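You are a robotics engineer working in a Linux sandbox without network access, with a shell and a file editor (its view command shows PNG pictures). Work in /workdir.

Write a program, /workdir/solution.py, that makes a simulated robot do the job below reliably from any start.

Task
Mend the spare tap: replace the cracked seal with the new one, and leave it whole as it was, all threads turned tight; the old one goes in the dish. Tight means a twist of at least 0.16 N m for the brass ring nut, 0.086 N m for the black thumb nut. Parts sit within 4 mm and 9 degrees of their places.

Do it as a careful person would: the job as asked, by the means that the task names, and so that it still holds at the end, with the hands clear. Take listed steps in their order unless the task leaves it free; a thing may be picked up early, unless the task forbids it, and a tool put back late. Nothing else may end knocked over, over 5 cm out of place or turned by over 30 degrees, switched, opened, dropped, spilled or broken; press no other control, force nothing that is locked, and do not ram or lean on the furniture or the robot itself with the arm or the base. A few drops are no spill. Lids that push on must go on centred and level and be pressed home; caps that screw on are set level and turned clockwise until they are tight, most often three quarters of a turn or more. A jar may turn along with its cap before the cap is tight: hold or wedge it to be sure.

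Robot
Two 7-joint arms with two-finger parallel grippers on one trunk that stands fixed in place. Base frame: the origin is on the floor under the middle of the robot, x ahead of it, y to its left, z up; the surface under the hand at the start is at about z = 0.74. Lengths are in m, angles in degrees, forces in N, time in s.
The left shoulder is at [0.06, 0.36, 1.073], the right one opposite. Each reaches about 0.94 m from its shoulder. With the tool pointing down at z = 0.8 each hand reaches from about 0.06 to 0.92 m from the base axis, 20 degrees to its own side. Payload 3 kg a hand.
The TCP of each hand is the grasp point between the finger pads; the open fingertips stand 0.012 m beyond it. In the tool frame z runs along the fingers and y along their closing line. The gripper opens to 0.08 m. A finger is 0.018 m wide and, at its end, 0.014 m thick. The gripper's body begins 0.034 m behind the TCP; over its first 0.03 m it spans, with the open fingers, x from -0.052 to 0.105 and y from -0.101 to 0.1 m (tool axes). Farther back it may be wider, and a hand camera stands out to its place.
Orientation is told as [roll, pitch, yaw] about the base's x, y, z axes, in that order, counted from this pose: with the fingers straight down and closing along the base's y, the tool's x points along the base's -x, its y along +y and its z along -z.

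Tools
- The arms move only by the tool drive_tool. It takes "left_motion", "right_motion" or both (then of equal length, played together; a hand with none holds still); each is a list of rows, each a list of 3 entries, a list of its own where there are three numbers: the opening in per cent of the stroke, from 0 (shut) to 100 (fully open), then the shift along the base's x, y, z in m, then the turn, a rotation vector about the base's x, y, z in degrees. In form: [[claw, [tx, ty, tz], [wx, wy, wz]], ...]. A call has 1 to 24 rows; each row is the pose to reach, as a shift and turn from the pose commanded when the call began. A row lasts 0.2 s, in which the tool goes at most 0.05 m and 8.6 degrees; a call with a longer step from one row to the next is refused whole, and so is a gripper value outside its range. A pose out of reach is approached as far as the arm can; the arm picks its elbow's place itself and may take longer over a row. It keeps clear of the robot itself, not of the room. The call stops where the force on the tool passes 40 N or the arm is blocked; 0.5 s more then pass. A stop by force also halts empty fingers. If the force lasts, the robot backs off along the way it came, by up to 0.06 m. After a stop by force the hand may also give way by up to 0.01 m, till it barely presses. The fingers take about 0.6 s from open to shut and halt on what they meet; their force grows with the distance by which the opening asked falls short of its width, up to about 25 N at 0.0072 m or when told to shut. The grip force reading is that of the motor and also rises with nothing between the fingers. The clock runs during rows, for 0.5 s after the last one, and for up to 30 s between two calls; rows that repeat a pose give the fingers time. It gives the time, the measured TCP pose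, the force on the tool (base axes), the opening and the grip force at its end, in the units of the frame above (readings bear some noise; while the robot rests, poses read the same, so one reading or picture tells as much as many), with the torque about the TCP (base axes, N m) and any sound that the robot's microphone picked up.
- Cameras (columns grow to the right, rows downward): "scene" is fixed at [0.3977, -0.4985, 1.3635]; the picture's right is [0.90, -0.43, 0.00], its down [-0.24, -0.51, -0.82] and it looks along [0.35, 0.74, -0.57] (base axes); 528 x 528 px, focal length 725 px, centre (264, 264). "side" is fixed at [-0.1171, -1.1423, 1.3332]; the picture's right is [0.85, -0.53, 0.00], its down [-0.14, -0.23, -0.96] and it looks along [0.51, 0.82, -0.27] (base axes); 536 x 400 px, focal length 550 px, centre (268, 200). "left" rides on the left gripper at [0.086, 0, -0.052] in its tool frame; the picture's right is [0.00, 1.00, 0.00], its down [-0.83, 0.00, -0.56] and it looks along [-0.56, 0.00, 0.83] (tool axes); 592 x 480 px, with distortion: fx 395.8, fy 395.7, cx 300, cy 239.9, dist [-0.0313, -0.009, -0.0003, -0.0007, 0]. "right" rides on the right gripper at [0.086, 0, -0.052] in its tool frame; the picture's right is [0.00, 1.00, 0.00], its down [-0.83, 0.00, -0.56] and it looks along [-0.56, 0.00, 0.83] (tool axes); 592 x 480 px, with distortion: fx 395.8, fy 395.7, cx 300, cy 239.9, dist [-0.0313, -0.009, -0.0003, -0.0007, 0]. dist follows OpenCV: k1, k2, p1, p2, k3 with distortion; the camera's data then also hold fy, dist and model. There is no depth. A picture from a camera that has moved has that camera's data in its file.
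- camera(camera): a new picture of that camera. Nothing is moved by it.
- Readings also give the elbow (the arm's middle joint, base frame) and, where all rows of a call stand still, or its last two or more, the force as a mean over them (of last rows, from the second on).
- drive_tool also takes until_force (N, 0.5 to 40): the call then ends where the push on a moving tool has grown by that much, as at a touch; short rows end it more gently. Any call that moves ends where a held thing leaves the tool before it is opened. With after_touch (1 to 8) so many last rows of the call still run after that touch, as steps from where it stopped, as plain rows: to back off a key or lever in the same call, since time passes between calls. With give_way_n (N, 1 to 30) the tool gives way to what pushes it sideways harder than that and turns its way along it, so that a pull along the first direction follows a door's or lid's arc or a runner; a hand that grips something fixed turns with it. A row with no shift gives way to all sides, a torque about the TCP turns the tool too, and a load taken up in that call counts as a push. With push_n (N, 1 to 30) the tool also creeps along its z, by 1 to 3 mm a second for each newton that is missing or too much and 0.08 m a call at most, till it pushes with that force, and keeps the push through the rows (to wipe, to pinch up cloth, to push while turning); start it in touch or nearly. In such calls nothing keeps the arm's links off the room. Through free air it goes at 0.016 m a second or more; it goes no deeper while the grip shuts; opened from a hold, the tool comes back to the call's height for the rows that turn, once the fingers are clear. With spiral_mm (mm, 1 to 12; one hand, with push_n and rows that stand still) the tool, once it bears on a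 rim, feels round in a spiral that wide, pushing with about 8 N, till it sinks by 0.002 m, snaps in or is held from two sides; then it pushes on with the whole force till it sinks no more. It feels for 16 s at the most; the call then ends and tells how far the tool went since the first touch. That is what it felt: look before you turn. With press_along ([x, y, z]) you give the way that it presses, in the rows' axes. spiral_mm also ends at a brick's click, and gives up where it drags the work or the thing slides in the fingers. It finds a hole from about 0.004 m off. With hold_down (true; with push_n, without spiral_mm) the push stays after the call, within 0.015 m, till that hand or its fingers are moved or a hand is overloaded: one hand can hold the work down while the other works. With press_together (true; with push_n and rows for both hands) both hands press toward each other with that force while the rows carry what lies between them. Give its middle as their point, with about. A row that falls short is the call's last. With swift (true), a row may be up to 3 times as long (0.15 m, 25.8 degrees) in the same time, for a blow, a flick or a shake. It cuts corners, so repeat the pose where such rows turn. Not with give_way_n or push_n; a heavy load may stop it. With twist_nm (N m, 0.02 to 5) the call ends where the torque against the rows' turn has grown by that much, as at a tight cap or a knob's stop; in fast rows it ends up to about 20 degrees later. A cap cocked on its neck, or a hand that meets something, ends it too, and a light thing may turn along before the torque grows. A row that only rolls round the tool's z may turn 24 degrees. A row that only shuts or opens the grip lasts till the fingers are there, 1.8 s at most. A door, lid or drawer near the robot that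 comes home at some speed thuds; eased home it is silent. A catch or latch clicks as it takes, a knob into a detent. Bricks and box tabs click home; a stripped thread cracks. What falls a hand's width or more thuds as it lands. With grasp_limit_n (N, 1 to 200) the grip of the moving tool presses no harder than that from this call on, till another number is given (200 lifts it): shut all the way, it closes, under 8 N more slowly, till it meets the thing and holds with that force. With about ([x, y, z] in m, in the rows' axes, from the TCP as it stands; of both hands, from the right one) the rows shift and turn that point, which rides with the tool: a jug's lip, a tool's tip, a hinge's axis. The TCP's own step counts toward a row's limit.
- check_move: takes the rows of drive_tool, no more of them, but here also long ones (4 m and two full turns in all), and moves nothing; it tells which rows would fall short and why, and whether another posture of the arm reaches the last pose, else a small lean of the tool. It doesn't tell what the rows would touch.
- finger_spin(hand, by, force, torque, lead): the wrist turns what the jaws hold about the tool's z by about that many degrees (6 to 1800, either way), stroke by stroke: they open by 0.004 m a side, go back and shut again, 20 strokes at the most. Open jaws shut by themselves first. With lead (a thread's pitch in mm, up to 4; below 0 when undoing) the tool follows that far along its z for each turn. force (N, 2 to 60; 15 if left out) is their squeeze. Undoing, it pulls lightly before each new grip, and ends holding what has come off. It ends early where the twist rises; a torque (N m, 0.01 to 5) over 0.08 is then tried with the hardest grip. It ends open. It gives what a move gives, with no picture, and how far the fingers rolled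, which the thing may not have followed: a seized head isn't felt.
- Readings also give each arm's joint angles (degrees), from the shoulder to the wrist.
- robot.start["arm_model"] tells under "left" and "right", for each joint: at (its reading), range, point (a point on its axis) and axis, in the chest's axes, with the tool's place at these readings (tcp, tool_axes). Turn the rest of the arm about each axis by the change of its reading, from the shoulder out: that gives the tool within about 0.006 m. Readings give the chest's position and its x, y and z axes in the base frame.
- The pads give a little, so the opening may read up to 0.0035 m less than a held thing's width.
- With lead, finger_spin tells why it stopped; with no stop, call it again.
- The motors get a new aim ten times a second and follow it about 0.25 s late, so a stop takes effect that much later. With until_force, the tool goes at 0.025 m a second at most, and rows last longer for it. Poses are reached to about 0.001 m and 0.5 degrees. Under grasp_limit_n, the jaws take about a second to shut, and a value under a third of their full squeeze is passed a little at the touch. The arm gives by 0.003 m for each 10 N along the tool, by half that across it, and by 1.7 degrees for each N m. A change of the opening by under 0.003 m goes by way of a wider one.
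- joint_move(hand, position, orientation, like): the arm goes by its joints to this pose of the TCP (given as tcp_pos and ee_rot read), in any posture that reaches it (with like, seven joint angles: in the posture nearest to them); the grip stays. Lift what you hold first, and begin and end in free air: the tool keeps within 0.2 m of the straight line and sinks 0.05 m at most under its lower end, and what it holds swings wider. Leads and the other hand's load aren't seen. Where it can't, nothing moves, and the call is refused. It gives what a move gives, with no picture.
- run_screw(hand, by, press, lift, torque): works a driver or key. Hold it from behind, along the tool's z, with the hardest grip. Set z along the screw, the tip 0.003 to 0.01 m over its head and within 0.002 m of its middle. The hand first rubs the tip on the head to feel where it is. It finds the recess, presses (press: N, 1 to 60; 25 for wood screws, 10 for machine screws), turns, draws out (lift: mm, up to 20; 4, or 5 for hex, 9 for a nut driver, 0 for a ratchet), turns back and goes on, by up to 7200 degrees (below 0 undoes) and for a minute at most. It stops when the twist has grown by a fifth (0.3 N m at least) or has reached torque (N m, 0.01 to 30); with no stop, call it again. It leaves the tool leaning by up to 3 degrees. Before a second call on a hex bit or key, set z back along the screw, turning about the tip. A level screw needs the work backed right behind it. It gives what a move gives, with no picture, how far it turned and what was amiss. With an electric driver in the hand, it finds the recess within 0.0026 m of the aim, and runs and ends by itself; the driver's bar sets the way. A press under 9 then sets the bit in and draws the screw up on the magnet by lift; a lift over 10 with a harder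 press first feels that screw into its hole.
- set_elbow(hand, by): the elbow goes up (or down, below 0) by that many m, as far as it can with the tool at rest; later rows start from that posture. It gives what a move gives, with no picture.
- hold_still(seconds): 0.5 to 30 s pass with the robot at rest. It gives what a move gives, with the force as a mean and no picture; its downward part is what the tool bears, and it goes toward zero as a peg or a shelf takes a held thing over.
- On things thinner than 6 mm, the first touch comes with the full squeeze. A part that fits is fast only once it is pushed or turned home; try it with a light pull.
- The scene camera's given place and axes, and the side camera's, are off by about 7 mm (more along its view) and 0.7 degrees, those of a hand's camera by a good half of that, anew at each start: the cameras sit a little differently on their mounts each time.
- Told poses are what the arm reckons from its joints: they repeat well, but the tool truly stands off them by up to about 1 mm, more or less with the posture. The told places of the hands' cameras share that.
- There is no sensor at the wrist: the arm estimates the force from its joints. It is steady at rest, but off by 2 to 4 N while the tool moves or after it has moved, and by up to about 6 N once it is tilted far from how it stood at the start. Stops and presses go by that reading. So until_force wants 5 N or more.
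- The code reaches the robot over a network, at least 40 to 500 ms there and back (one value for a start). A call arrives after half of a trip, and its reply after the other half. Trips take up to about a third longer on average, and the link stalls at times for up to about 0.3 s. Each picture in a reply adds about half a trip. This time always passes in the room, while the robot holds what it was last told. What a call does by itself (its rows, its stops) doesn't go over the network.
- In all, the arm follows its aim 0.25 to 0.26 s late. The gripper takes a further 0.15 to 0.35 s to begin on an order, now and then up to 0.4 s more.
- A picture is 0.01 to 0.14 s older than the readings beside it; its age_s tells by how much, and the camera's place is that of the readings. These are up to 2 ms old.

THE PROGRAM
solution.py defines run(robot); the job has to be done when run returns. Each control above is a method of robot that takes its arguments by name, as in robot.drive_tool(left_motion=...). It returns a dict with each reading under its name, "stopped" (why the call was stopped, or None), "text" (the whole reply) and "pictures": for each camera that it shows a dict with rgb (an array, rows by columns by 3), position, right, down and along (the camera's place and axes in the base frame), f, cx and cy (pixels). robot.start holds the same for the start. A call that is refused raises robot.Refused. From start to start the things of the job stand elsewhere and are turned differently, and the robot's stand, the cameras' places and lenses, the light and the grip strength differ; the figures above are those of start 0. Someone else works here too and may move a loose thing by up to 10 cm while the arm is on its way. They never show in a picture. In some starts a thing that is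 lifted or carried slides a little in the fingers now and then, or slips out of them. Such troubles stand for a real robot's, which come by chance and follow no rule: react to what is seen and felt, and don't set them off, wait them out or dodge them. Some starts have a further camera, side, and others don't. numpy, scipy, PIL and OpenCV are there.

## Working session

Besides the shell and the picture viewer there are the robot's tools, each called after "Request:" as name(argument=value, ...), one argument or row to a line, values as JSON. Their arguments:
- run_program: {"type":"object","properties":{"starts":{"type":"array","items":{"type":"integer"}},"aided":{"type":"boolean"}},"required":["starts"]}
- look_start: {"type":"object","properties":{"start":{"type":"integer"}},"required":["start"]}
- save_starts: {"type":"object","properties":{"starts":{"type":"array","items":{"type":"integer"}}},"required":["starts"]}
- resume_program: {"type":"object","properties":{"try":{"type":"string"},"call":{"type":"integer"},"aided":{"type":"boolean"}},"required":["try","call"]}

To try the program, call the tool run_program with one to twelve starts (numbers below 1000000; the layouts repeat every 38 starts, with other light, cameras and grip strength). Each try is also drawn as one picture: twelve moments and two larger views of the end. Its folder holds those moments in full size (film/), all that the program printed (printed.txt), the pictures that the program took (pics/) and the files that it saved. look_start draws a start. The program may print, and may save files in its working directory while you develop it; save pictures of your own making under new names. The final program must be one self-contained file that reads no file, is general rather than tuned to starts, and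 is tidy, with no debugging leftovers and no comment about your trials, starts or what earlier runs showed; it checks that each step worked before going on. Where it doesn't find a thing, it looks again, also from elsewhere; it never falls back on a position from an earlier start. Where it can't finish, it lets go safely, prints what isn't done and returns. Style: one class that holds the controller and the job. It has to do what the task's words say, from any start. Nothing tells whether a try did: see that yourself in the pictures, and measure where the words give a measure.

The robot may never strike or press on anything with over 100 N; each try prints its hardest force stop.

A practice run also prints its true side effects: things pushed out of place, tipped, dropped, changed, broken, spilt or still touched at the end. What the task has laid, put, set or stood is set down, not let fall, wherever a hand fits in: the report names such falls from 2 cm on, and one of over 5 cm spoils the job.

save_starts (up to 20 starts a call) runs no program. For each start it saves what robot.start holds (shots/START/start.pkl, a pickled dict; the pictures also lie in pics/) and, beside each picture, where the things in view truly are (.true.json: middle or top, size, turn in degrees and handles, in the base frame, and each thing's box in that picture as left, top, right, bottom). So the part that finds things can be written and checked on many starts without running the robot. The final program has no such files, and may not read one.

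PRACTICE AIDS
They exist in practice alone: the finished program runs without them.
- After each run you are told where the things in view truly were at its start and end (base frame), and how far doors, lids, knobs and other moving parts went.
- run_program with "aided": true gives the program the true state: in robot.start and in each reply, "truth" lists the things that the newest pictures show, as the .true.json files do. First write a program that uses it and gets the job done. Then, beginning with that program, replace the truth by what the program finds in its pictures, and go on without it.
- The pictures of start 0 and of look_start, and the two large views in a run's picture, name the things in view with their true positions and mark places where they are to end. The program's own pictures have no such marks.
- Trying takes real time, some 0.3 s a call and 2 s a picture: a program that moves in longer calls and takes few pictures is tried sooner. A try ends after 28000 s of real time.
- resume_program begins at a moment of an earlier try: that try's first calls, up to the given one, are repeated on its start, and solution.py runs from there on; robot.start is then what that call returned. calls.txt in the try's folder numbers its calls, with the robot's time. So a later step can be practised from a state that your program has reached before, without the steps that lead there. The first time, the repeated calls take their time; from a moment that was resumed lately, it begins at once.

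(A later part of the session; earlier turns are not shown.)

```bash
cd /workdir && sed -n 470,925p src/c_job.py
```

```text
        if np.hypot(np.hypot(*shoulder[:2]) - WRIST_OFFSET, shoulder[2] - WRIST_HEIGHT) > REACH:
            return False
        if tilt_of(hand) > 35:
            return abs(yaw_of(hand) - LEAN_YAW) < 8
        return -195 < yaw_of(hand) - bearing(hand[:3, 3]) < 85

    @staticmethod
    def stances(name, where):
        """The poses that describe a thing at this place equally well."""
        turn = THINGS[name].turn
        return [where @ pose(yaw=yaw - yaw_of(where) * (not turn)) for yaw in range(0, 360, turn or 15)]

    def choose_grasp(self, name, holds):
        """The best way to take a part off the table, as its stance and a grip; None if the hand fits nowhere."""
        obstacles = self.obstacles(name)
        options = []
        for hold in holds:
            body = hand_points(hold.open)
            for stance in self.stances(name, self.lying[name]):
                hand = stance @ hold.hand
                spare = room(obstacles, placed(hand, body))
                if spare and self.reachable(hand):
                    options.append(((stance, hold), spare / MM - 0.02 * abs(yaw_of(hand)) - 0.1 * tilt_of(hand)))
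        return best(options)[0] if options else None

    def choose_place(self, name, grasp, hold, next_hold=None):
        """A roomy pose near the tap for a part that is held like this, from which it can be taken again."""
        obstacles = self.obstacles(name)
        owner = "seal" if name.endswith("seal") else name
        flip = np.array([1, 1, -1])
        booked = [space for key, space in self.reserved.items() if key != owner]
        booked = relief(np.vstack([self.tap[:3, 3], *booked]) * flip)
        outline = THINGS[name].model[::3, :3]
        usual = yaw_of(self.work_stance(name, self.home[name], grasp, 0) @ grasp)
        yaws = sorted(range(0, 360, 20), key=lambda yaw: abs(yaw_of(pose(yaw=yaw) @ grasp) - usual))[:11]
        if tilt_of(grasp) > 35:
            yaws = [LEAN_YAW - yaw_of(grasp)]
        far_end = outline[np.argmax(outline[:, 0])] * [0.95, 0, 0]
        options = []
        for rank, yaw in enumerate(yaws):
            part = placed(pose(yaw=yaw), outline)
            hands = [(pose(yaw=yaw) @ grasp, hold)]
            if next_hold:
                hands.append((pose(yaw=yaw if THINGS[name].turn else next_hold.stance) @ next_hold.hand, next_hold))
            places = self.bench[self.ground.query((self.bench + placed(pose(yaw=yaw), far_end))[:, :2])[0] < 0.008]
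            spare = np.minimum(room(obstacles, part + places[:, None]), room(booked, (part + places[:, None]) * flip))
            for hand, used in hands:
                places, spare = places[spare > CELL], spare[spare > CELL]
                spare = np.minimum(spare, room(obstacles, placed(hand, hand_points(used.open)) + places[:, None]))
            worth = spare - 0.02 * np.linalg.norm(places - self.tap[:3, 3], axis=1) - 0.2 * MM * rank
            options += [(worth[k], places[k], yaw, hands) for k in np.flatnonzero(spare > CELL)]
        for _, place, yaw, hands in sorted(options, key=lambda option: -option[0]):
            if all(self.reachable(pose(place) @ hand) for hand, _ in hands):
                return pose(place, yaw)
        raise RuntimeError(f"there is no free place for the {name}")

    def reserve_places(self):
        """Keep room for the hand at the dish and the new seal, and for the two steps that need the most."""
        space = np.vstack([circle(radius, 5 if radius < 45 else 55, count=90) for radius in range(30, 101, 10)]) * MM
        self.reserved["hand"] = np.vstack([self.lying[name][:3, 3] + space for name in ("dish", "new seal")])
        hold = SEAL_GRIPS[0]
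        place = self.choose_place("old seal", hold.hand, hold, RIM_GRIP)[:3, 3]
        hands = [placed(pose(place, used.stance) @ used.hand, hand_points(used.open)) for used in (hold, RIM_GRIP)]
        self.reserved["seal"] = np.vstack([*hands, place + SEAL[:, :3]])
        hold = THINGS["spout"].grips[0]
        self.reserved["spout"] = placed(self.choose_place("spout", hold.hand, hold), SPOUT[:, :3] * [1, 1, 0])

    # ------------------------------------------------------------ work on the table

    def pick(self, name, holds):
        """Take a part off the table with the best of these grips; False if there is no room for any."""
        for _ in range(ATTEMPTS):
            choice = self.choose_grasp(name, holds)
            if choice is None:
                return False
            stance, hold = choice
            self.claw = 100 * max(hold.open, 0.05) / STROKE
            self.travel(raised(stance @ hold.hand, HOVER))
            if not self.note(name, self.confirm(self.look(), name, stance)):
                self.locate(name)
                continue
            where = min(self.stances(name, self.lying[name]), key=lambda p: gap(p, stance)[1])
            if gap(where, stance)[0] > 8 or gap(where, stance)[1] > 6:
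                continue
            self.claw = 100 * hold.open / STROKE
            self.move(raised(where @ hold.hand, 0.02))
            if self.feel(where @ hold.hand) and self.hand()[2, 3] > (where @ hold.hand)[2, 3] + 2 * MM:
                self.move(raised(self.aim, HOVER))
                continue
            self.close_on(name, hold, where)
            self.move(raised(self.aim, 0.03))
            return True
        raise RuntimeError(f"the {name} could not be picked up")

    def set_down(self, where):
        """Lower the held part to this pose and let go; False if something is in the way."""
        name = self.held
        self.travel(raised(where @ self.grasp, HOVER))
        self.measure_grasp(self.look())
        hand = where @ self.grasp
        hand = raised(hand, max(0, where[2, 3] - placed(hand, np.vstack(fingers(self.width())))[:, 2].min()))
        self.move(raised(hand, 0.025))
        self.feel(raised(hand, -1.5 * MM))
        if self.hand()[2, 3] < hand[2, 3] + 5 * MM:
            self.let_go()
            self.lying[name] = where
        self.move(raised(self.aim, HOVER))
        return not self.held

    def park(self, next_hold=None):
        """Put the held part down on a free place, and see where it lies."""
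        name = self.held
        where = self.choose_place(name, self.grasp, self.hold, next_hold)
        if not self.set_down(where):
            self.clutter = np.vstack([self.clutter, placed(where, THINGS[name].model[::7, :3])])
            raise RuntimeError(f"something is in the way of the {name}")
        if not self.note(name, self.confirm(self.look(), name, where)):
            self.locate(name)

    def take(self, name):
        """Get a part into the hand in any way, wherever it is."""
        if name in self.lost:
            self.search(name)
        if name in self.mounted:
            self.take_from_post(name)
        elif not self.pick(name, THINGS[name].grips):
            self.lost[name] = self.lying.pop(name)
            raise RuntimeError(f"there is no room to take hold of the {name}")

    def fetch(self, name, hold):
        """Get a part into the hand with this grip, shifting it first if it lies badly for that."""
        for _ in range(ATTEMPTS):
            if self.held == name and self.hold is hold:
                return
            if self.held:
                self.park(hold)
            if name in self.lost:
                self.search(name)
            if name in self.mounted or not self.pick(name, [hold]):
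                self.take(name)
        raise RuntimeError(f"the {name} cannot be got into the right grip")

    # ------------------------------------------------------------ work on the tap

    def work_stance(self, name, where, grasp, yaw):
        """The stance of a part on the tap that brings the hand nearest to this yaw."""
        yaw = LEAN_YAW if tilt_of(grasp) > 35 else yaw
        if THINGS[name].turn == 0:
            return pose(where[:3, 3], yaw - yaw_of(grasp))
        return min(self.stances(name, where), key=lambda p: abs(yaw_of(p @ grasp) - yaw))

    def above_post(self, where):
        return raised(where, self.tap[2, 3] + CLEAR - where[2, 3])

    def post_offset(self, view):
        """How far off the post shows from this posture of the arm."""
        where, score = fit([view], POST, self.tap, (1, 1, 0, 0, 0, 0))
        return np.r_[(where - self.tap)[:3, 3], 0, 0, 0] * (score > 0.35)

    def spin(self, name, by, **options):
        """Turn a nut with the fingers; gives the reason why the turning ended, if any."""
        lead = THINGS[name].pitch * np.sign(by)
        self.reading = self.robot.finger_spin(hand="left", by=by, lead=float(lead), **options)
        self.aim = self.hand()
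        self.claw = min(100.0, 100 * self.width() / STROKE)
        reason = self.reading["stopped"] or ""
        if "nothing" in reason or np.linalg.norm((self.aim - self.tap)[:2, 3]) > 8 * MM:
            self.lost[name] = self.mounted.pop(name)
            raise RuntimeError(f"the fingers lost the {name}")
        self.mounted[name] = self.aim @ np.linalg.inv(THINGS[name].grips[0].hand)
        return reason

    def take_from_post(self, name):
        """Take hold of the topmost part, undo it if it is a nut, and lift it clear."""
        hold, yaw = THINGS[name].grips[0], -60 * (name in NUTS)
        where = self.work_stance(name, self.mounted[name], hold.hand, yaw)
        self.claw = 100 * max(hold.open, 0.05) / STROKE
        self.travel(self.above_post(where) @ hold.hand)
        view = self.look()
        seen = self.see_mounted(view, name)
        self.first_seen.setdefault(name, seen)
        seated = gap(seen, self.home[name])[0] < 3.5
        where = self.work_stance(name, pose((self.home[name] if seated else seen)[:3, 3], yaw_of(seen)), hold.hand, yaw)
        if seated and tilt_of(hold.hand) > 35:
            where = nudged(where, self.post_offset(view))
        self.claw = 100 * hold.open / STROKE
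        self.move(self.above_post(where) @ hold.hand, raised(where @ hold.hand, 0.02))
        self.feel(where @ hold.hand)
        if self.hand()[2, 3] > (where @ hold.hand)[2, 3] + 2.5 * MM:
            raise RuntimeError(f"the fingers do not get down round the {name}")
        if name in NUTS:
            self.undo(name)
            where = self.mounted[name]
        self.close_on(name, hold, where)
        clear = raised(self.aim, self.tap[2, 3] + CLEAR - where[2, 3])
        for _ in range(3):
            if not self.drive(course(self.aim, clear, 5 * MM), until_force=14):
                return
            self.wiggle(self.held_pose(), 5 * MM, 0.7 * MM, 0)
        self.mounted[name] = self.let_go()
        raise RuntimeError(f"the {name} does not come off")

    def undo(self, name):
        """Turn a nut off its thread, at whose very end it may jam until it is pulled."""
        for _ in range(ATTEMPTS):
            reason = self.spin(name, -1200, torque=0.7)
            if "come off" in reason:
                return
            if reason:
                self.shut()
                if not self.resists_pull():
                    return
                self.set_opening(THINGS[name].grips[0].open)
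        raise RuntimeError(f"the {name} does not come undone")

    def resists_pull(self):
        """Whether what the fingers hold stays down under a light pull."""
        level = self.hand()[2, 3]
        self.drive(course(self.aim, raised(self.aim, level + 4 * MM - self.aim[2, 3]), 2 * MM))
        resists = self.hand()[2, 3] - level < 2.6 * MM
        if resists:
            self.drive(course(self.aim, raised(self.aim, level - self.aim[2, 3]), 2 * MM))
        return resists

    def wiggle(self, start, rise, sway, twist):
        """Move the held part up or down while rocking it sideways in ever new directions."""
        count = 47
        poses = [nudged(start, np.r_[sway * (1, 0, -1, 0)[k % 4] * heading(20.5 * k) + rise * (k + 1) / count * UP,
                                     0, 0, np.radians(twist) * np.sin(k * np.pi / 6)]) for k in range(count)]
        self.drive([p @ self.grasp for p in poses + [raised(start, rise)]])

    def lower_onto_post(self, name, sway):
        """Bring the held part down the post; tells whether it got all the way."""
        spec = THINGS[name]
        home = self.home[name]
        if name == "ring nut":
            home = pose(home[:3, 3], 60 - yaw_of(self.grasp))
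        home = self.work_stance(name, home, self.grasp, 60 * (name in NUTS))
        self.travel(self.above_post(home) @ self.grasp)
        view = self.look()
        if not self.measure_grasp(view) or tilt_of(self.grasp @ np.linalg.inv(self.hold.hand)) > 12:
            self.park(self.hold)
            return False
        if tilt_of(self.grasp) > 35:
            home = nudged(home, self.post_offset(view))

        def at(height):
            return raised(home, (height - spec.seat) * MM)

        def height():
            return (self.held_pose()[2, 3] - self.tap[2, 3]) / MM

        top, bottom = spec.mouth
        self.move(at(STUD_TOP / MM + 8) @ self.grasp)
        self.feel(at(top) @ self.grasp)
        if height() > top + 2:
            return False
        self.wiggle(at(top), (bottom - top) * MM, sway, 4 * (name == "handle"))
        if height() > max(bottom, spec.rest) + 2:
            return False
        for _ in range(3):
            if height() > spec.rest + 1:
                self.feel(at(spec.rest - 1) @ self.grasp)
            if height() < spec.rest + 2:
                self.measure_grasp(self.look())
                return height() < spec.rest + 2.2 and tilt_of(self.held_pose()) < 5
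            self.wiggle(at(height()), -min(5, height() - spec.rest) * MM, 0.6 * sway, 0)
        return False

    def put_on_post(self, name):
        spec = THINGS[name]
        for sway in (1.3, 1.8, 1.0, 2.4, 1.5):
            self.fetch(name, spec.grips[0])
            if self.lower_onto_post(name, sway * MM) and (name not in NUTS or self.start_thread(name)):
                self.mounted[name] = self.let_go()
                return
            if self.held:
                self.move(raised(self.aim, max(0, self.tap[2, 3] + CLEAR - self.held_pose()[2, 3])))
        raise RuntimeError(f"the {name} does not go onto the post")

    def start_thread(self, name):
        """Give the held nut half a turn under light pressure; tells whether it then resists a light pull."""
        start = self.aim @ np.linalg.inv(self.grasp)
        start[2, 3] = self.held_pose()[2, 3] - 1.2 * MM
        lead = THINGS[name].pitch * MM / 360
        self.drive([nudged(start, [0, 0, -lead * angle, 0, 0, -np.radians(angle)]) @ self.grasp
                    for angle in np.arange(7.5, 181, 7.5)])
        return self.resists_pull()

    def tighten(self, name):
        """Run a nut down with the fingers, and finish it with firm turns of the wrist."""
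        spec = THINGS[name]
        hold = spec.grips[0]
        for _ in range(6):
            if self.grip_nut(name, 60) > 0.5 * MM:
                reason = ""
                while not reason and self.hand()[2, 3] > (self.home[name] @ hold.hand)[2, 3] - 1.5 * MM:
                    reason = self.spin(name, 720, torque=spec.twist, force=15)
                self.set_opening(hold.open)
                if self.grip_nut(name, 60) > 1.0 * MM:
                    continue
            if self.proves_tight(name):
                return
        raise RuntimeError(f"the {name} does not get tight")

    def grip_nut(self, name, yaw):
        """Look at a nut on its thread and bring the open fingers round it; gives its height over its seat."""
        hold = THINGS[name].grips[0]
        self.mounted[name] = pose([*self.tap[:2, 3], self.mounted[name][2, 3]], yaw_of(self.mounted[name]))
        where = self.work_stance(name, pose(self.mounted[name][:3, 3]), hold.hand, 0)
        self.claw = 100 * hold.open / STROKE
        self.move(raised(self.aim, max(0, where[2, 3] + 0.045 - self.aim[2, 3])))
        self.travel(raised(where @ hold.hand, 0.031))
        seen = self.see_mounted(self.look(), name)
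        self.mounted[name] = pose([*self.tap[:2, 3], max(seen[2, 3], self.home[name][2, 3])], yaw_of(seen))
        where = self.work_stance(name, self.mounted[name], hold.hand, yaw)
        self.move(raised(where @ hold.hand, 0.025))
        self.feel(where @ hold.hand)
        return seen[2, 3] - self.first_seen[name][2, 3]

    def wrench(self, name, angle, swing, **options):
        """Shut the fingers on a nut and turn them clockwise; tells whether the twist stopped them."""
        self.shut()
        stopped = self.drive(course(self.aim, self.aim @ pose(yaw=-angle), swing=swing), **options)
        self.set_opening(THINGS[name].grips[0].open)
        return bool(stopped)

    def proves_tight(self, name):
        """Whether a nut stands firm against more than the twist asked for.

        The wrist's torque reading is too coarse for small twists. So the ring nut is turned until the
        reading rises well beyond its error, and the thumb nut until the firmly shut fingers slip on
        it, which shows when it sinks much less than they have turned.
        """
        if name == "ring nut":
            return any(self.wrench(name, 47, 2, twist_nm=PLAIN_TWIST) for _ in range(4))
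        start, before = self.aim, self.mounted[name][2, 3]
        for _ in range(3):
            self.move(start)
            self.wrench(name, 180, 8)
        return self.grip_nut(name, 0) < 0.6 * MM and before - self.mounted[name][2, 3] < 0.8 * MM

    def check_seat(self, name):
        """Back off and see that a part sits as it did at the start."""
        self.move(raised(self.aim, self.tap[2, 3] + CLEAR + 0.025 - self.aim[2, 3]))
        seen = self.mounted[name] = self.see_mounted(self.look(), name)
        turned = THINGS[name].turn == 360 and abs(wrapped(yaw_of(seen) - yaw_of(self.home[name]))) > 6
        return gap(seen, self.home[name])[0] < 3 and tilt_of(seen) < (10 if name == "handle" else 5) and not turned

    # ------------------------------------------------------------ the job

    def remove(self, name):
        if not self.held and name not in self.lying:
            self.take(name)
        if self.held:
            self.park(RIM_GRIP if name == "old seal" else None)

    def place_in_dish(self):
        """The pose for the pinched seal in the dish, with the fingers along its length if there is room."""
        dish, obstacles = self.lying["dish"], self.obstacles("dish")
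        options = []
        for yaw in range(0, 360, 10):
            across = abs(np.cos(np.radians(yaw)))
            where = pose(dish[:3, 3] + DISH_FLOOR * UP, yaw_of(dish) + yaw) @ pose((0, -(2 + 8 * across ** 2) * MM, 0))
            spare = room(obstacles, placed(where @ self.grasp, hand_points(RIM_GRIP.open)))
            if spare and self.reachable(where @ self.grasp):
                options.append((where, min(spare, 12 * MM) - 8 * MM * across))
        if not options:
            raise RuntimeError("the hand does not get into the dish")
        return best(options)[0]

    def old_seal_in_dish(self):
        """Look at the dish, and tell whether the old seal lies flat in it."""
        dish = self.locate("dish")
        seal = self.confirm(self.look(), "old seal", dish)
        return self.note("old seal", seal) and tilt_of(seal) < 7 and np.linalg.norm((seal - dish)[:2, 3]) < 0.025

    def discard_old_seal(self):
        name = "old seal"
        self.fetch(name, RIM_GRIP)
        for _ in range(ATTEMPTS):
            dish = self.lying["dish"] if "dish" in self.lying else self.locate("dish")
            where = self.place_in_dish()
            self.travel(raised(where @ self.grasp, HOVER + 0.02))
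            seen = self.confirm(self.look(), "dish", dish)
            if not self.note("dish", seen):
                self.locate("dish")
            elif np.linalg.norm(seen[:2, 3] - dish[:2, 3]) < 6 * MM and abs(wrapped(yaw_of(seen) - yaw_of(dish), 180)) < 6:
                break
        else:
            raise RuntimeError("the dish does not stay where it was seen")
        if not (self.set_down(nudged(where, [*(seen - dish)[:2, 3], 0, 0, 0, 0])) and self.old_seal_in_dish()):
            raise RuntimeError("the old seal did not get into the dish")

    def check_dish(self):
        if self.held or not self.old_seal_in_dish():
            self.discard_old_seal()

    def install(self, name):
        if name not in self.mounted:
            self.put_on_post(name)
        if name in NUTS:
            self.tighten(name)
        if not self.check_seat(name):
            self.take_from_post(name)
            raise RuntimeError(f"the {name} did not sit right")

    def back_off(self):
        """Raise the hand out of whatever it was doing."""
        self.aim = self.hand()
        if not self.held and self.claw < 100 * self.width() / STROKE + 5:
            self.set_opening(self.width() + 0.012)
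        table = TABLE_HEIGHT if self.tap is None else self.tap[2, 3]
        self.drive(course(self.aim, raised(self.aim, max(0, table + TRAVEL - self.aim[2, 3])), 0.01), until_force=20)

    def persist(self, action, *names):
        """Do a step, and take it up again from what is seen if it goes wrong; tells whether it got done."""
        for attempt in range(ATTEMPTS):
            try:
                if attempt:
                    self.back_off()
                action(*names)
                return True
            except (RuntimeError, self.robot.Refused) as trouble:
                print(f"  {trouble}")
        return False

    def withdraw(self):
        self.back_off()
        if self.held:
            self.park()
            self.back_off()
        self.set_opening(STROKE)
        clear = pose((0.5, 0.3, TABLE_HEIGHT + 0.32))
        self.move(clear) if self.tap is None else self.travel(clear)

    def run(self):
        steps = [("find the tap", self.survey), ("plan where to lay the parts", self.reserve_places)]
        steps += [(f"take off the {name}", self.remove, name) for name in STACK + ["old seal"]]
        steps += [("put the old seal in the dish", self.discard_old_seal)]
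        steps += [(f"fit the {name}", self.install, name) for name in ["new seal"] + STACK[::-1]]
        steps += [("see that the old seal is still in the dish", self.check_dish)]
        self.move_right_hand_aside()
        for index, (label, *step) in enumerate(steps):
            print(label)
            if not self.persist(*step):
                print("Not done: " + "; ".join(later[0] for later in steps[index:]))
                break
        else:
            print("The tap is mended.")
        if not self.persist(self.withdraw):
            print("Not done: move the hand clear")


def run(robot):
    TapMender(robot).run()
```

```bash
cd /workdir && cat src/z_dev.py src/y_exp.py sub.py lg.sh rec.py replay.py scores.py t8.py; ls runs | tail -30
```

```text
import pickle as _pk, sys as _sys, time as _time
_LOG = open('log.txt', 'w')
_VIEWS = [0]
def _l(*a):
    print(*a, file=_LOG); _LOG.flush()
def _f(x, k=1): return '[' + ' '.join(f'{v:.{k}f}' for v in x) + ']'
def _p(W): return _f(W[:3, 3] * 1e3) + f' y{yaw_of(W):.1f} t{tilt_of(W):.1f}'
_KEY = {'new seal': 'new seal', 'old seal': 'cracked seal', 'spout': 'swivel spout', 'ring nut': 'brass ring nut', 'dome': 'chrome dome', 'handle': 'chrome handle', 'thumb nut': 'black thumb nut', 'dish': 'dish'}
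def _who(n=2):
    f = _sys._getframe(n); out = []
    while f and len(out) < 3:
        if f.f_code.co_name not in ('drive', '<listcomp>', 'persist', 'run', 'call', '_fit', '<genexpr>'): out.append(f.f_code.co_name)
        f = f.f_back
    return '<'.join(out)
class _Proxy:
    def __init__(s, r):
        s.r = r; s.start = r.start; s.Refused = r.Refused; s.n = 0; s.seen = {}; s.rec = open('rec.pkl', 'wb'); s.dump('start', {}, r.start)
    def dump(s, name, kw, rep):
        rep = dict(rep); P = {}
        for k, p in (rep.get('pictures') or {}).items():
            if k == 'left' and name == 'camera': P[k] = {**p, 'rgb': cv2.imencode('.png', p['rgb'])[1]}
        rep['pictures'] = P
        _pk.dump((name, kw, rep), s.rec); s.rec.flush()
    def __getattr__(s, name):
        def call(**kw):
            s.n += 1
            try: rep = getattr(s.r, name)(**kw)
            except Exception as e:
                _l(f'#{s.n} {name} REFUSED {e}'); raise
            s.dump(name, kw, rep)
            o = {k: (len(v) if 'motion' in k else v) for k, v in kw.items() if k not in ('hand', 'camera')}
            o = ' '.join(f'{k[:5]}={v}' for k, v in o.items())
            if name == 'camera': _VIEWS[0] = s.n; _l(f"#{s.n} LOOK {_who()}")
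            else:
                ex = [l for l in rep['text'].split('\n') if l.startswith(('heard', 'fingers rolled'))]
                _l(f"#{s.n} {rep['time']:.0f}s {_who()} {o} p{_f(np.array(rep['left_tcp_pos'])*1e3)} r{_f(rep['left_ee_rot'])} F{_f(rep['left_contact_force'],0)} Tz{rep['left_wrist_torque'][2]:.2f} w{rep['left_grip_width']*1e3:.1f} {ex or ''} {('STOP ' + rep['stopped'][:90]) if rep['stopped'] else ''}")
            T = rep.get('truth') or []
            for t in (T['things'] if isinstance(T, dict) else T):
                if 'centre' in t:
                    v = (tuple(t['centre']), t.get('yaw'), t.get('tilt'))
                    if s.seen.get(t['name'], v if t['name'] not in _KEY.values() else None) != v: _l(f"      T {t['name']} {_f(np.array(t['centre'])*1e3,0)} y{t.get('yaw')} t{t.get('tilt')} foot {t.get('foot_top_z', [0])[0]}")
                    s.seen[t['name']] = v
            return rep
        return call
_fit0 = fit
_NAMES = {id(v): k for k, v in globals().items() if isinstance(v, np.ndarray)}
def _fit(views, model, guess, spread, search=True):
    W, q = _fit0(views, model, guess, spread, search)
    w = _who()
    if not w.startswith(('survey', 'find_plate')) and (q > 0.22 or not w.startswith('spot')): _l(f"      fit {w.split('<')[0]} {_NAMES.get(id(model))} {_p(W)} q{q:.2f} d{_f((W - guess)[:3, 3]*1e3)}")
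    return W, q
fit = _fit
def print(*a, file=None, _print=print):
    if file is None: _print('==', *a, file=_LOG); _LOG.flush()
    _print(*a, file=file)
def run(robot):
    m = TapMender(_Proxy(robot)); t = _time.time(); c = _time.process_time()
    try: m.run()
    finally:
        _l('tap', m.tap is not None and _p(m.tap), 'mount', _f(m.mount[:3, 3] * 1e3), {k: _p(v) for k, v in m.home.items() if k in ('handle', 'spout')})
        print(f"real {_time.time()-t:.0f}s cpu {_time.process_time()-c:.0f}s sim {m.reading['time']:.0f}s calls {m.robot.n}")
def run(robot):
    m = TapMender(_Proxy(robot)); m.claw = 100 * m.width() / STROKE
    name = 'ring nut'
    print(m.spin(name, -1200, torque=0.7))
    m.claw = 0.0
    m.drive([m.aim], grasp_limit_n=200)
    base = m.aim
    for dz in (2, 4):
        m.drive(course(m.aim, raised(base, dz * MM), 2 * MM)); print(dz, m.hand()[2, 3] - base[2, 3])
    for k in range(3):
        r = m.drive(course(m.aim, m.aim @ pose(yaw=10), swing=2), twist_nm=0.6); print(r, m.hand()[2, 3] - base[2, 3])
    r = m.drive(course(m.aim, raised(m.aim, 0.02), 4 * MM), until_force=14); print(r, m.hand()[2, 3] - base[2, 3])
def sub(path, pairs):
    s=open(path).read()
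    for a,b in pairs:
        assert s.count(a)==1,(s.count(a),a)
        s=s.replace(a,b)
    open(path,'w').write(s)
def between(path,a,b,new):
    s=open(path).read(); assert s.count(a)==1,(s.count(a),a); i=s.index(a); j=s.index(b,i+1); open(path,'w').write(s[:i]+new+s[j:])
#!/bin/bash
# lg.sh run from to
grep -v "fit spot" /workdir/runs/$1/log.txt | sed -n "/$2/,/${3:-ZZZZ}/p" | sed 's/<<module>//; s/<_run_code//; s/stopped in row/row/; s/(left hand): the force on the tool changed by as much as was asked.*/touch/; s/left_=/n/; s/until=7.0//; s/measure_grasp/mg/; s/      / /; s/\.0\b//g; s/ foot / f/; s/chrome //; s/black //; s/brass //; s/swivel //; s/  */ /g; s/<[a-z_]*<[a-z_]* / /' | cut -c1-${W:-150}
import pickle, cv2, numpy as np
def records(run):
    out=[]; f=open(f'/workdir/runs/{run}/rec.pkl','rb')
    while True:
        try: out.append(pickle.load(f))
        except Exception: break
    return out
def pic(r):
    p=dict(r[2]['pictures']['left']); p['rgb']=cv2.imdecode(p['rgb'],1); return p
"""Run the survey of core.TapMender on a run's recorded pictures (no robot)."""
import core, numpy as np, sys, time
from rec import *
class Fake:
    class Refused(Exception): pass
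    def __init__(s, run):
        s.R = records(run); s.start = s.R[0][2]; s.cams = [i for i, r in enumerate(s.R) if r[0] == 'camera']; s.k = 0
    def camera(s, **kw):
        r = s.R[s.cams[s.k]]; s.k += 1
        return {**r[2], 'pictures': {'left': pic(r)}}
    def goto(s, n): s.k = s.cams.index(n)
def truth(rep):
    T = rep.get('truth') or []; T = T['things'] if isinstance(T, dict) else T
    return {t['name']: t for t in T}
def surveyed(run):
    m = core.TapMender(Fake(run)); m.views = None
    cal = m.calibrate; m.scores = []
    def c(views, model, doubt):
        q = cal(views, model, doubt); m.scores.append(round(float(q), 2)); m.views = views
        return q
    m.calibrate = c
    m.move = m.travel = m.touch_tap = lambda *a: None
    try: m.survey()
    except RuntimeError as e: m.err = e
    else: m.err = None
    return m
if __name__ == '__main__':
    for run in sys.argv[1:]:
        t = time.time(); m = surveyed(run); print(run, m.scores, np.round(m.tap[:3, 3] * 1e3, 1), np.round(m.mount[:3, 3] * 1e3, 1), m.err, {k: np.round(v[:2, 3] * 1e3) for k, v in m.lying.items()}, [round(float(core.yaw_of(m.home[k])), 1) for k in ('spout', 'handle')], round(time.time() - t, 1), flush=True)
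import sys, re, glob, collections
S = collections.defaultdict(list)
for f in sum([glob.glob(f'/workdir/runs/{p}*/log.txt') for p in sys.argv[1:]], []):
    cur = None; grp = {}
    def flush():
        for m, (q, d) in grp.items(): S[(cur, m)].append((q, f.split('/')[3][4:], n, d))
    for l in open(f):
        if l.startswith('#'):
            flush(); grp = {}
            m = re.match(r'#(\d+) LOOK look<(\w+)', l); cur = m and m.group(2); n = m and m.group(1)
        elif cur and l.strip().startswith('fit') and 'fit spot' not in l:
            w = l.split(); q = float(re.search(r' q([\d.]+)', l).group(1)); d = re.search(r'd\[(.*)\]', l).group(1)
            grp[w[2]] = max(grp.get(w[2], (0, '')), (q, d))
for k in sorted(S):
    v = sorted(S[k]); print(k, len(v), 'med', v[len(v) // 2][0], 'low', [(a[0], a[1][5:], a[2]) for a in v[:3]])
from mapv import *
import json,glob
def truth(s):
    T={}
    for f in glob.glob(f'/workdir/shots/{s}/pics/*.true.json'):
        d=json.load(open(f)); d=d['things'] if isinstance(d,dict) else d
        for t in d: T[t['name']]=t
    return T
def layout(s):
    m=load('030_start0'); T=truth(s); tap=np.r_[T['black thumb nut']['centre'][:2],0.74]; d=tap-m.tap[:3,3]; d[2]=0
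    m.bench=m.bench+d; m.ground=cKDTree(m.ground.data+d[:2])
    wall=np.stack(np.meshgrid([0.09,0.1],np.arange(-.36,.3,.01),np.arange(0,.17,.02)),-1).reshape(-1,3)+tap
    m.clutter=np.vstack([m.clutter+d,wall]); m.bench=m.bench[m.bench[:,0]<tap[0]+0.045]; m.tap=pose(tap)
    for D in (m.home,m.mounted):
        for k in D: D[k]=nudged(D[k],[*d,0,0,0])
    dish=T.get('dish') or T.get('dish inside')
    if dish is not None and 'centre' not in dish: dish={**dish,'centre':dish.get('top') or dish.get('position'),'yaw':dish.get('yaw',-90)}
    if dish is None or 'new seal' not in T: return None
    m.lying={'dish':pose([*dish['centre'][:2],.74],dish['yaw']),'new seal':pose([*T['new seal']['centre'][:2],.74])}
    return m
def gr(m,n,hs):
    c=m.choose_grasp(n,hs)
    return (0,None) if c is None else (room(m.obstacles(n),placed(c[0]@c[1].hand,hand_points(c[1].open))),c[1])
def sim(m):
    t=time.time(); m.reserve_places(); R={}; snap=None
    for n in STACK+['old seal']:
        h=THINGS[n].grips[0]; m.mounted.pop(n)
        w=m.choose_place(n,h.hand,h,RIM_GRIP if n=='old seal' else None); R[n[:3]]=(room(m.obstacles(n),placed(w,THINGS[n].model[:,:3])),room(m.obstacles(n),placed(w@h.hand,hand_points(h.open)))); m.lying[n]=w
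    snap=plot(m,[m.reserved['seal']])[100:460,120:800]
    R['rim']=(gr(m,'old seal',[RIM_GRIP])[0],); m.lying.pop('old seal'); m.grasp=RIM_GRIP.hand
    w=m.place_in_dish(); R['dish']=(room(m.obstacles('dish'),placed(w@m.grasp,hand_points(RIM_GRIP.open))),gap(w,raised(m.lying['dish'],.004))[0]*MM)
    r,_=gr(m,'new seal',SEAL_GRIPS[:1]); r2,h=gr(m,'new seal',SEAL_GRIPS); R['new']=(r,r2,tilt_of(h.hand)*MM if h else -1)
    if not r and h is not None:
        w=m.choose_place('new seal',h.hand,h,SEAL_GRIPS[0]); m.lying['new seal']=w; R['lean']=(gr(m,'new seal',SEAL_GRIPS[:1])[0],)
    return ' '.join(k+':'+'/'.join(str(round(x*1e3)) for x in v) for k,v in R.items())+f' {time.time()-t:.0f}s',snap
if __name__=='__main__':
    ims=[]
    for s in eval(sys.argv[1]):
        m=layout(s)
        if m is None: print(s,'no truth'); continue
        tap=m.tap[:2,3]; pre=f"{s} {tap} seal{np.round((m.lying['new seal'][:2,3]-tap)*1e3)} dish{np.round((m.lying['dish'][:2,3]-tap)*1e3)}"
        try: r,im=sim(m); ims.append(im); print(pre,r,flush=True)
        except RuntimeError as e: print(pre,e,flush=True)
    pickle.dump(ims,open(sys.argv[2],'wb'))
027_start1
027_start7
028_start7
029_start1
029_start7
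030_start0
030_start10
030_start13
030_start14
030_start15
030_start2
030_start24
030_start3
030_start36
030_start5
030_start6
030_start8
031_start24
032_start0
032_start16
032_start17
032_start18
032_start19
032_start21
032_start22
032_start24
032_start3
032_start33
032_start37
032_start74
```

```bash
cd /workdir && ls runs/032_start0 runs/032_start0/pics | head -70; cat runs/032_start0/printed.txt; cat runs/032_start19/printed.txt; cat mapv.py
```

```text
runs/032_start0:
calls.txt
film
film.png
log.txt
pics
printed.txt
rec.pkl
solution.py

runs/032_start0/pics:
000_left.json
000_left.png
000_right.json
000_right.png
000_scene.json
000_scene.png
000_side.json
000_side.png
003_left.json
003_left.png
006_left.json
006_left.png
008_left.json
008_left.png
010_left.json
010_left.png
013_left.json
013_left.png
015_left.json
015_left.png
018_left.json
018_left.png
020_left.json
020_left.png
023_left.json
023_left.png
025_left.json
025_left.png
028_left.json
028_left.png
030_left.json
030_left.png
040_left.json
040_left.png
052_left.json
052_left.png
058_left.json
058_left.png
060_left.json
060_left.png
067_left.json
067_left.png
072_left.json
072_left.png
074_left.json
074_left.png
081_left.json
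081_left.png
086_left.json
086_left.png
088_left.json
088_left.png
104_left.json
104_left.png
106_left.json
106_left.png
110_left.json
110_left.png
113_left.json
find the tap
plan where to lay the parts
take off the thumb nut
take off the handle
take off the dome
take off the ring nut
  the ring nut slipped out of the fingers
  there is no room to take hold of the ring nut
  there is no room to take hold of the ring nut
  there is no room to take hold of the ring nut
  there is no room to take hold of the ring nut
  there is no room to take hold of the ring nut
Not done: take off the ring nut; take off the spout; take off the old seal; put the old seal in the dish; fit the new seal; fit the spout; fit the ring nut; fit the dome; fit the handle; fit the thumb nut; see that the old seal is still in the dish
real 971s cpu 45s sim 592s calls 116
find the tap
plan where to lay the parts
take off the thumb nut
take off the handle
take off the dome
take off the ring nut
take off the spout
take off the old seal
put the old seal in the dish
fit the new seal
fit the spout
  there is no room to take hold of the spout
  there is no room to take hold of the spout
  there is no room to take hold of the spout
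  there is no room to take hold of the spout
  there is no room to take hold of the spout
  there is no room to take hold of the spout
Not done: fit the spout; fit the ring nut; fit the dome; fit the handle; fit the thumb nut; see that the old seal is still in the dish
real 1339s cpu 85s sim 816s calls 213
import sys,pickle,time
from types import SimpleNamespace
import core
from core import *
def load(run):
    m=TapMender.__new__(TapMender); m.__dict__=pickle.load(open(f'runs/{run}/state.pkl','rb')); return m
def plot(m,extra=[],S=1000):
    im=np.full((560,900,3),255,np.uint8)
    def P(p): return (int((0.6-p[1])*S),int((1.0-p[0])*S))
    for p in m.bench: cv2.circle(im,P(p),2,(170,230,170),-1)
    for p in m.clutter[np.argsort(m.clutter[:,2])]: cv2.circle(im,P(p),4,(0,int(max(0,220-(p[2]-.74)*1400)),255),-1)
    for n,w in {**m.lying,**m.mounted,'plate':m.tap}.items():
        for p in placed(w,THINGS[n].model[:,:3]): cv2.circle(im,P(p),1,(200,0,0),-1)
    for pts in extra:
        for p in pts: im[np.clip(P(p)[1],0,559),np.clip(P(p)[0],0,899)]=0
    return im
def plan(m,verbose=True):
    t=time.time(); m.reserve_places(); out=[]
    for n in STACK+['old seal']:
        h=THINGS[n].grips[0]; m.mounted.pop(n)
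        w=m.choose_place(n,h.hand,h); m.lying[n]=w
        out.append(f'{n} {np.round(w[:2,3],3)} h{yaw_of(w@h.hand):.0f}')
    rooms={}
    for n,hs in [('old seal',[RIM_GRIP]),('new seal',SEAL_GRIPS[:1]),('new seal',SEAL_GRIPS)]+[(n,THINGS[n].grips[:1]) for n in STACK[::-1]]:
        st,h,r=m.choose_grasp(n,hs); rooms[n+str(len(hs))]=round(r*1e3)
    if verbose: print(out,rooms,round(time.time()-t,1))
    return rooms
if __name__=='__main__':
    ims=[]
    for r in sys.argv[1:]:
        m=load(r); plan(m); ims.append(plot(m,[m.reserved['old seal']]))
    cv2.imwrite('m.png',np.hstack(ims))
```

```bash
cd /workdir && W=170 ./lg.sh 032_start0 "take off the ring" "" | head -70
```

```text
== take off the ring nut
#73 325s move n12 p[794.7 115.7 909.2] r[-0.1 0 -60.1] F[-0 -2 -0] Tz0.05 w66 
#74 LOOK look<take_from_post<take
 fit match RING [795.2 115.8 826.1] y0.2 t0.2 q0.50 d[0.4 -0.1 0]
 fit match RING [795.3 115.8 826.1] y0.5 t0.3 q0.49 d[0.4 -0.1 0]
 fit match RING [795.2 115.7 826.1] y-0.1 t0.2 q0.50 d[0.4 -0.1 0]
 fit match RING [795 115.5 825.7] y30.7 t0.6 q0.15 d[0.1 -0.3 -0.4]
#75 327s move n4 p[795 116.1 860.4] r[-0.1 0 -60] F[1 -0 0] Tz0.05 w66 
#76 329s feel n6 p[795 116 840.4] r[-0.1 0 -60] F[-0 -0 -0] Tz0.12 w66 
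#77 397s spin by=-1200 lead=-1.5 torqu=0.7 p[795 115.1 843.4] r[0.5 -0.4 90.5] F[0 -1 -2] Tz0.07 w67.6 ['fingers rolled: -870'] 
 T ring nut [795 115 836] y60 t0 f0.83
#78 461s spin by=-1200 lead=-1.5 torqu=0.7 p[795.3 115.3 847.3] r[0.3 0.1 90.9] F[-0 0 -1] Tz0.01 w67.6 ['fingers rolled: -720'] 
 T ring nut [795 115 839] y61 t0 f0.833
#79 523s spin by=-1200 lead=-1.5 torqu=0.7 p[795 115 854.8] r[-0.2 0.3 91] F[0 -2 -2] Tz-0.06 w44.6 ['fingers rolled: -720'] STOP it has come off its thread and is still 
 T ring nut [795 116 846] y61 t1 f0.84
#80 524s shut n1 grasp=200 p[795 115 854.6] r[-0.2 0.3 91] F[0 -1 -3] Tz-0.04 w44.4 
#81 527s take_from_post n11 until=14 p[794.8 115.1 909] r[-0.2 0.3 91] F[1 -0 -2] Tz0.00 w44.4 
 T ring nut [795 116 900] y61 t1 f0.894
#82 530s move n17 p[751.1 275.6 909.7] r[-0.1 0.2 40.7] F[1 -1 0] Tz0.14 w0 ['heard: thud'] STOP row 9 (left hand): the held thing left the tool; the commanded pose is no
 T ring nut [788 167 762] y44 t0 f0.756
 T dish [776 273 751] y-90 t0 f0.74
== the ring nut slipped out of the fingers
#83 532s set_opening<back_off n1 p[751.7 273.3 909.6] r[-0.2 0.3 40.7] F[0 -1 -1] Tz-0.02 w12 
#84 534s back_off n4 until=20 p[751.5 273.9 940.2] r[-0.2 0.2 40.7] F[-1 0 -2] Tz0.03 w12 
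#85 537s move n11 p[605.6 204.2 1029.8] r[0 -0.2 0.1] F[1 -1 1] Tz0.08 w12 
#86 LOOK look<search<take
#87 541s move n10 p[769.1 172.3 909.7] r[0.1 0.5 -14.5] F[0 -1 -2] Tz0.04 w12 
#88 LOOK look<inspect<search
 fit match RING [788.1 168.4 756.2] y13.6 t0 q0.48 d[-0.7 0.3 0.6]
 fit match RING [788.2 168.1 755.7] y17.8 t0 q0.38 d[-0.5 -0 0.1]
 fit match RING [787.4 168.7 755.4] y-0.1 t0 q0.26 d[-1.4 0.6 -0.2]
 fit match RING [787.4 168.6 755.3] y42.7 t0 q0.21 d[-1.3 0.5 -0.3]
 fit match RING [788.2 168.3 755.9] y13.3 t2.4 q0.56 d[-0.5 0.2 0.3]
 fit match RING [788.7 168.3 754.1] y23.8 t4.9 q0.36 d[-0.1 0.2 -1.6]
 fit match RING [788.3 168.5 754.6] y-1.8 t5.5 q0.35 d[-0.4 0.4 -1]
 fit match RING [788.8 168.3 753.8] y42.5 t4.6 q0.30 d[0.1 0.2 -1.8]
 fit match RING [788.4 168.2 755.5] y13.2 t2.8 q0.55 d[-0.3 0.2 -0.1]
 fit match RING [788 168.4 756.3] y14.3 t2.4 q0.55 d[-0.7 0.3 0.6]
 fit match RING [788.3 168.5 754.6] y-0.7 t7.3 q0.37 d[-0.5 0.4 -1]
 fit match RING [789.5 168.1 752.6] y42.6 t6.1 q0.32 d[0.8 0 -3]
 fit match RING [788 168.5 756.4] y13.7 t2.4 q0.56 d[-0 0.1 0.1]
 fit match RING [787.6 168.6 755.7] y28.4 t5.2 q0.31 d[-0.4 0.1 -0.5]
 fit match RING [787.6 168.6 755.7] y-0.3 t5.1 q0.34 d[-0.4 0.2 -0.5]
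 fit match RING [787.8 168.6 755.5] y44.4 t4.5 q0.27 d[-0.2 0.2 -0.7]
== there is no room to take hold of the ring nut
#89 543s set_opening<back_off n1 p[768.9 172.4 910.2] r[0.1 0.4 -14.5] F[0 -1 -1] Tz0.04 w24 
#90 545s back_off n4 until=20 p[769 173.1 940.7] r[0.1 0.4 -14.5] F[0 -0 -0] Tz-0.07 w24 
#91 547s move n10 p[604.8 206.4 1030.6] r[0.1 -0.2 -0.2] F[1 -0 -0] Tz0.05 w24 
#92 LOOK look<search<take
#93 551s move n11 p[770 173.6 910] r[0 -0.2 -14.9] F[-0 0 -0] Tz0.16 w24 
#94 LOOK look<inspect<search
 fit match RING [788.2 168.5 756.2] y13.8 t0 q0.46 d[-0.7 0.4 0.6]
 fit match RING [788.4 167.9 755.6] y18.9 t0 q0.36 d[-0.4 -0.1 0]
 fit match RING [787.3 168.8 755.5] y-1.7 t0 q0.25 d[-1.5 0.7 -0.1]
 fit match RING [787.5 168.7 755.4] y41.9 t0 q0.22 d[-1.4 0.6 -0.2]
 fit match RING [787.9 168.6 756.8] y13.5 t2.2 q0.55 d[-1 0.5 1.1]
 fit match RING [788.6 168.2 754.2] y25 t5.1 q0.34 d[-0.2 0.1 -1.5]
 fit match RING [788.2 168.4 754.8] y-2.3 t6 q0.36 d[-0.6 0.3 -0.9]
 fit match RING [788.9 168.3 753.9] y42.1 t5 q0.30 d[0 0.2 -1.8]
 fit match RING [787.7 168.6 757.1] y13.6 t2.1 q0.56 d[-1.2 0.5 1.5]
 fit match RING [787.8 168.5 756.9] y14.2 t2.3 q0.54 d[-1 0.4 1.2]
 fit match RING [788.5 168.4 754.4] y-1.9 t7.6 q0.38 d[-0.4 0.3 -1.3]
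 fit match RING [789.5 168.1 752.8] y43.9 t6.7 q0.33 d[0.6 -0 -2.8]
 fit match RING [787.6 168.6 757.2] y13.6 t2.1 q0.56 d[-0 0 0.1]
 fit match RING [787.1 168.5 756.7] y27.7 t5.1 q0.31 d[-0.6 -0.2 -0.4]
 fit match RING [787.2 168.8 756.5] y-1 t5.1 q0.33 d[-0.5 0.1 -0.6]
 fit match RING [787.3 168.7 756.4] y43.8 t4.7 q0.26 d[-0.4 0.1 -0.7]
== there is no room to take hold of the ring nut
#95 553s set_opening<back_off n1 p[770 173.4 910.5] r[0 -0.3 -14.9] F[-1 1 0] Tz0.15 w36 
#96 555s back_off n4 until=20 p[770 173.5 940.9] r[0 -0.3 -14.9] F[1 1 -2] Tz-0.05 w36 
```

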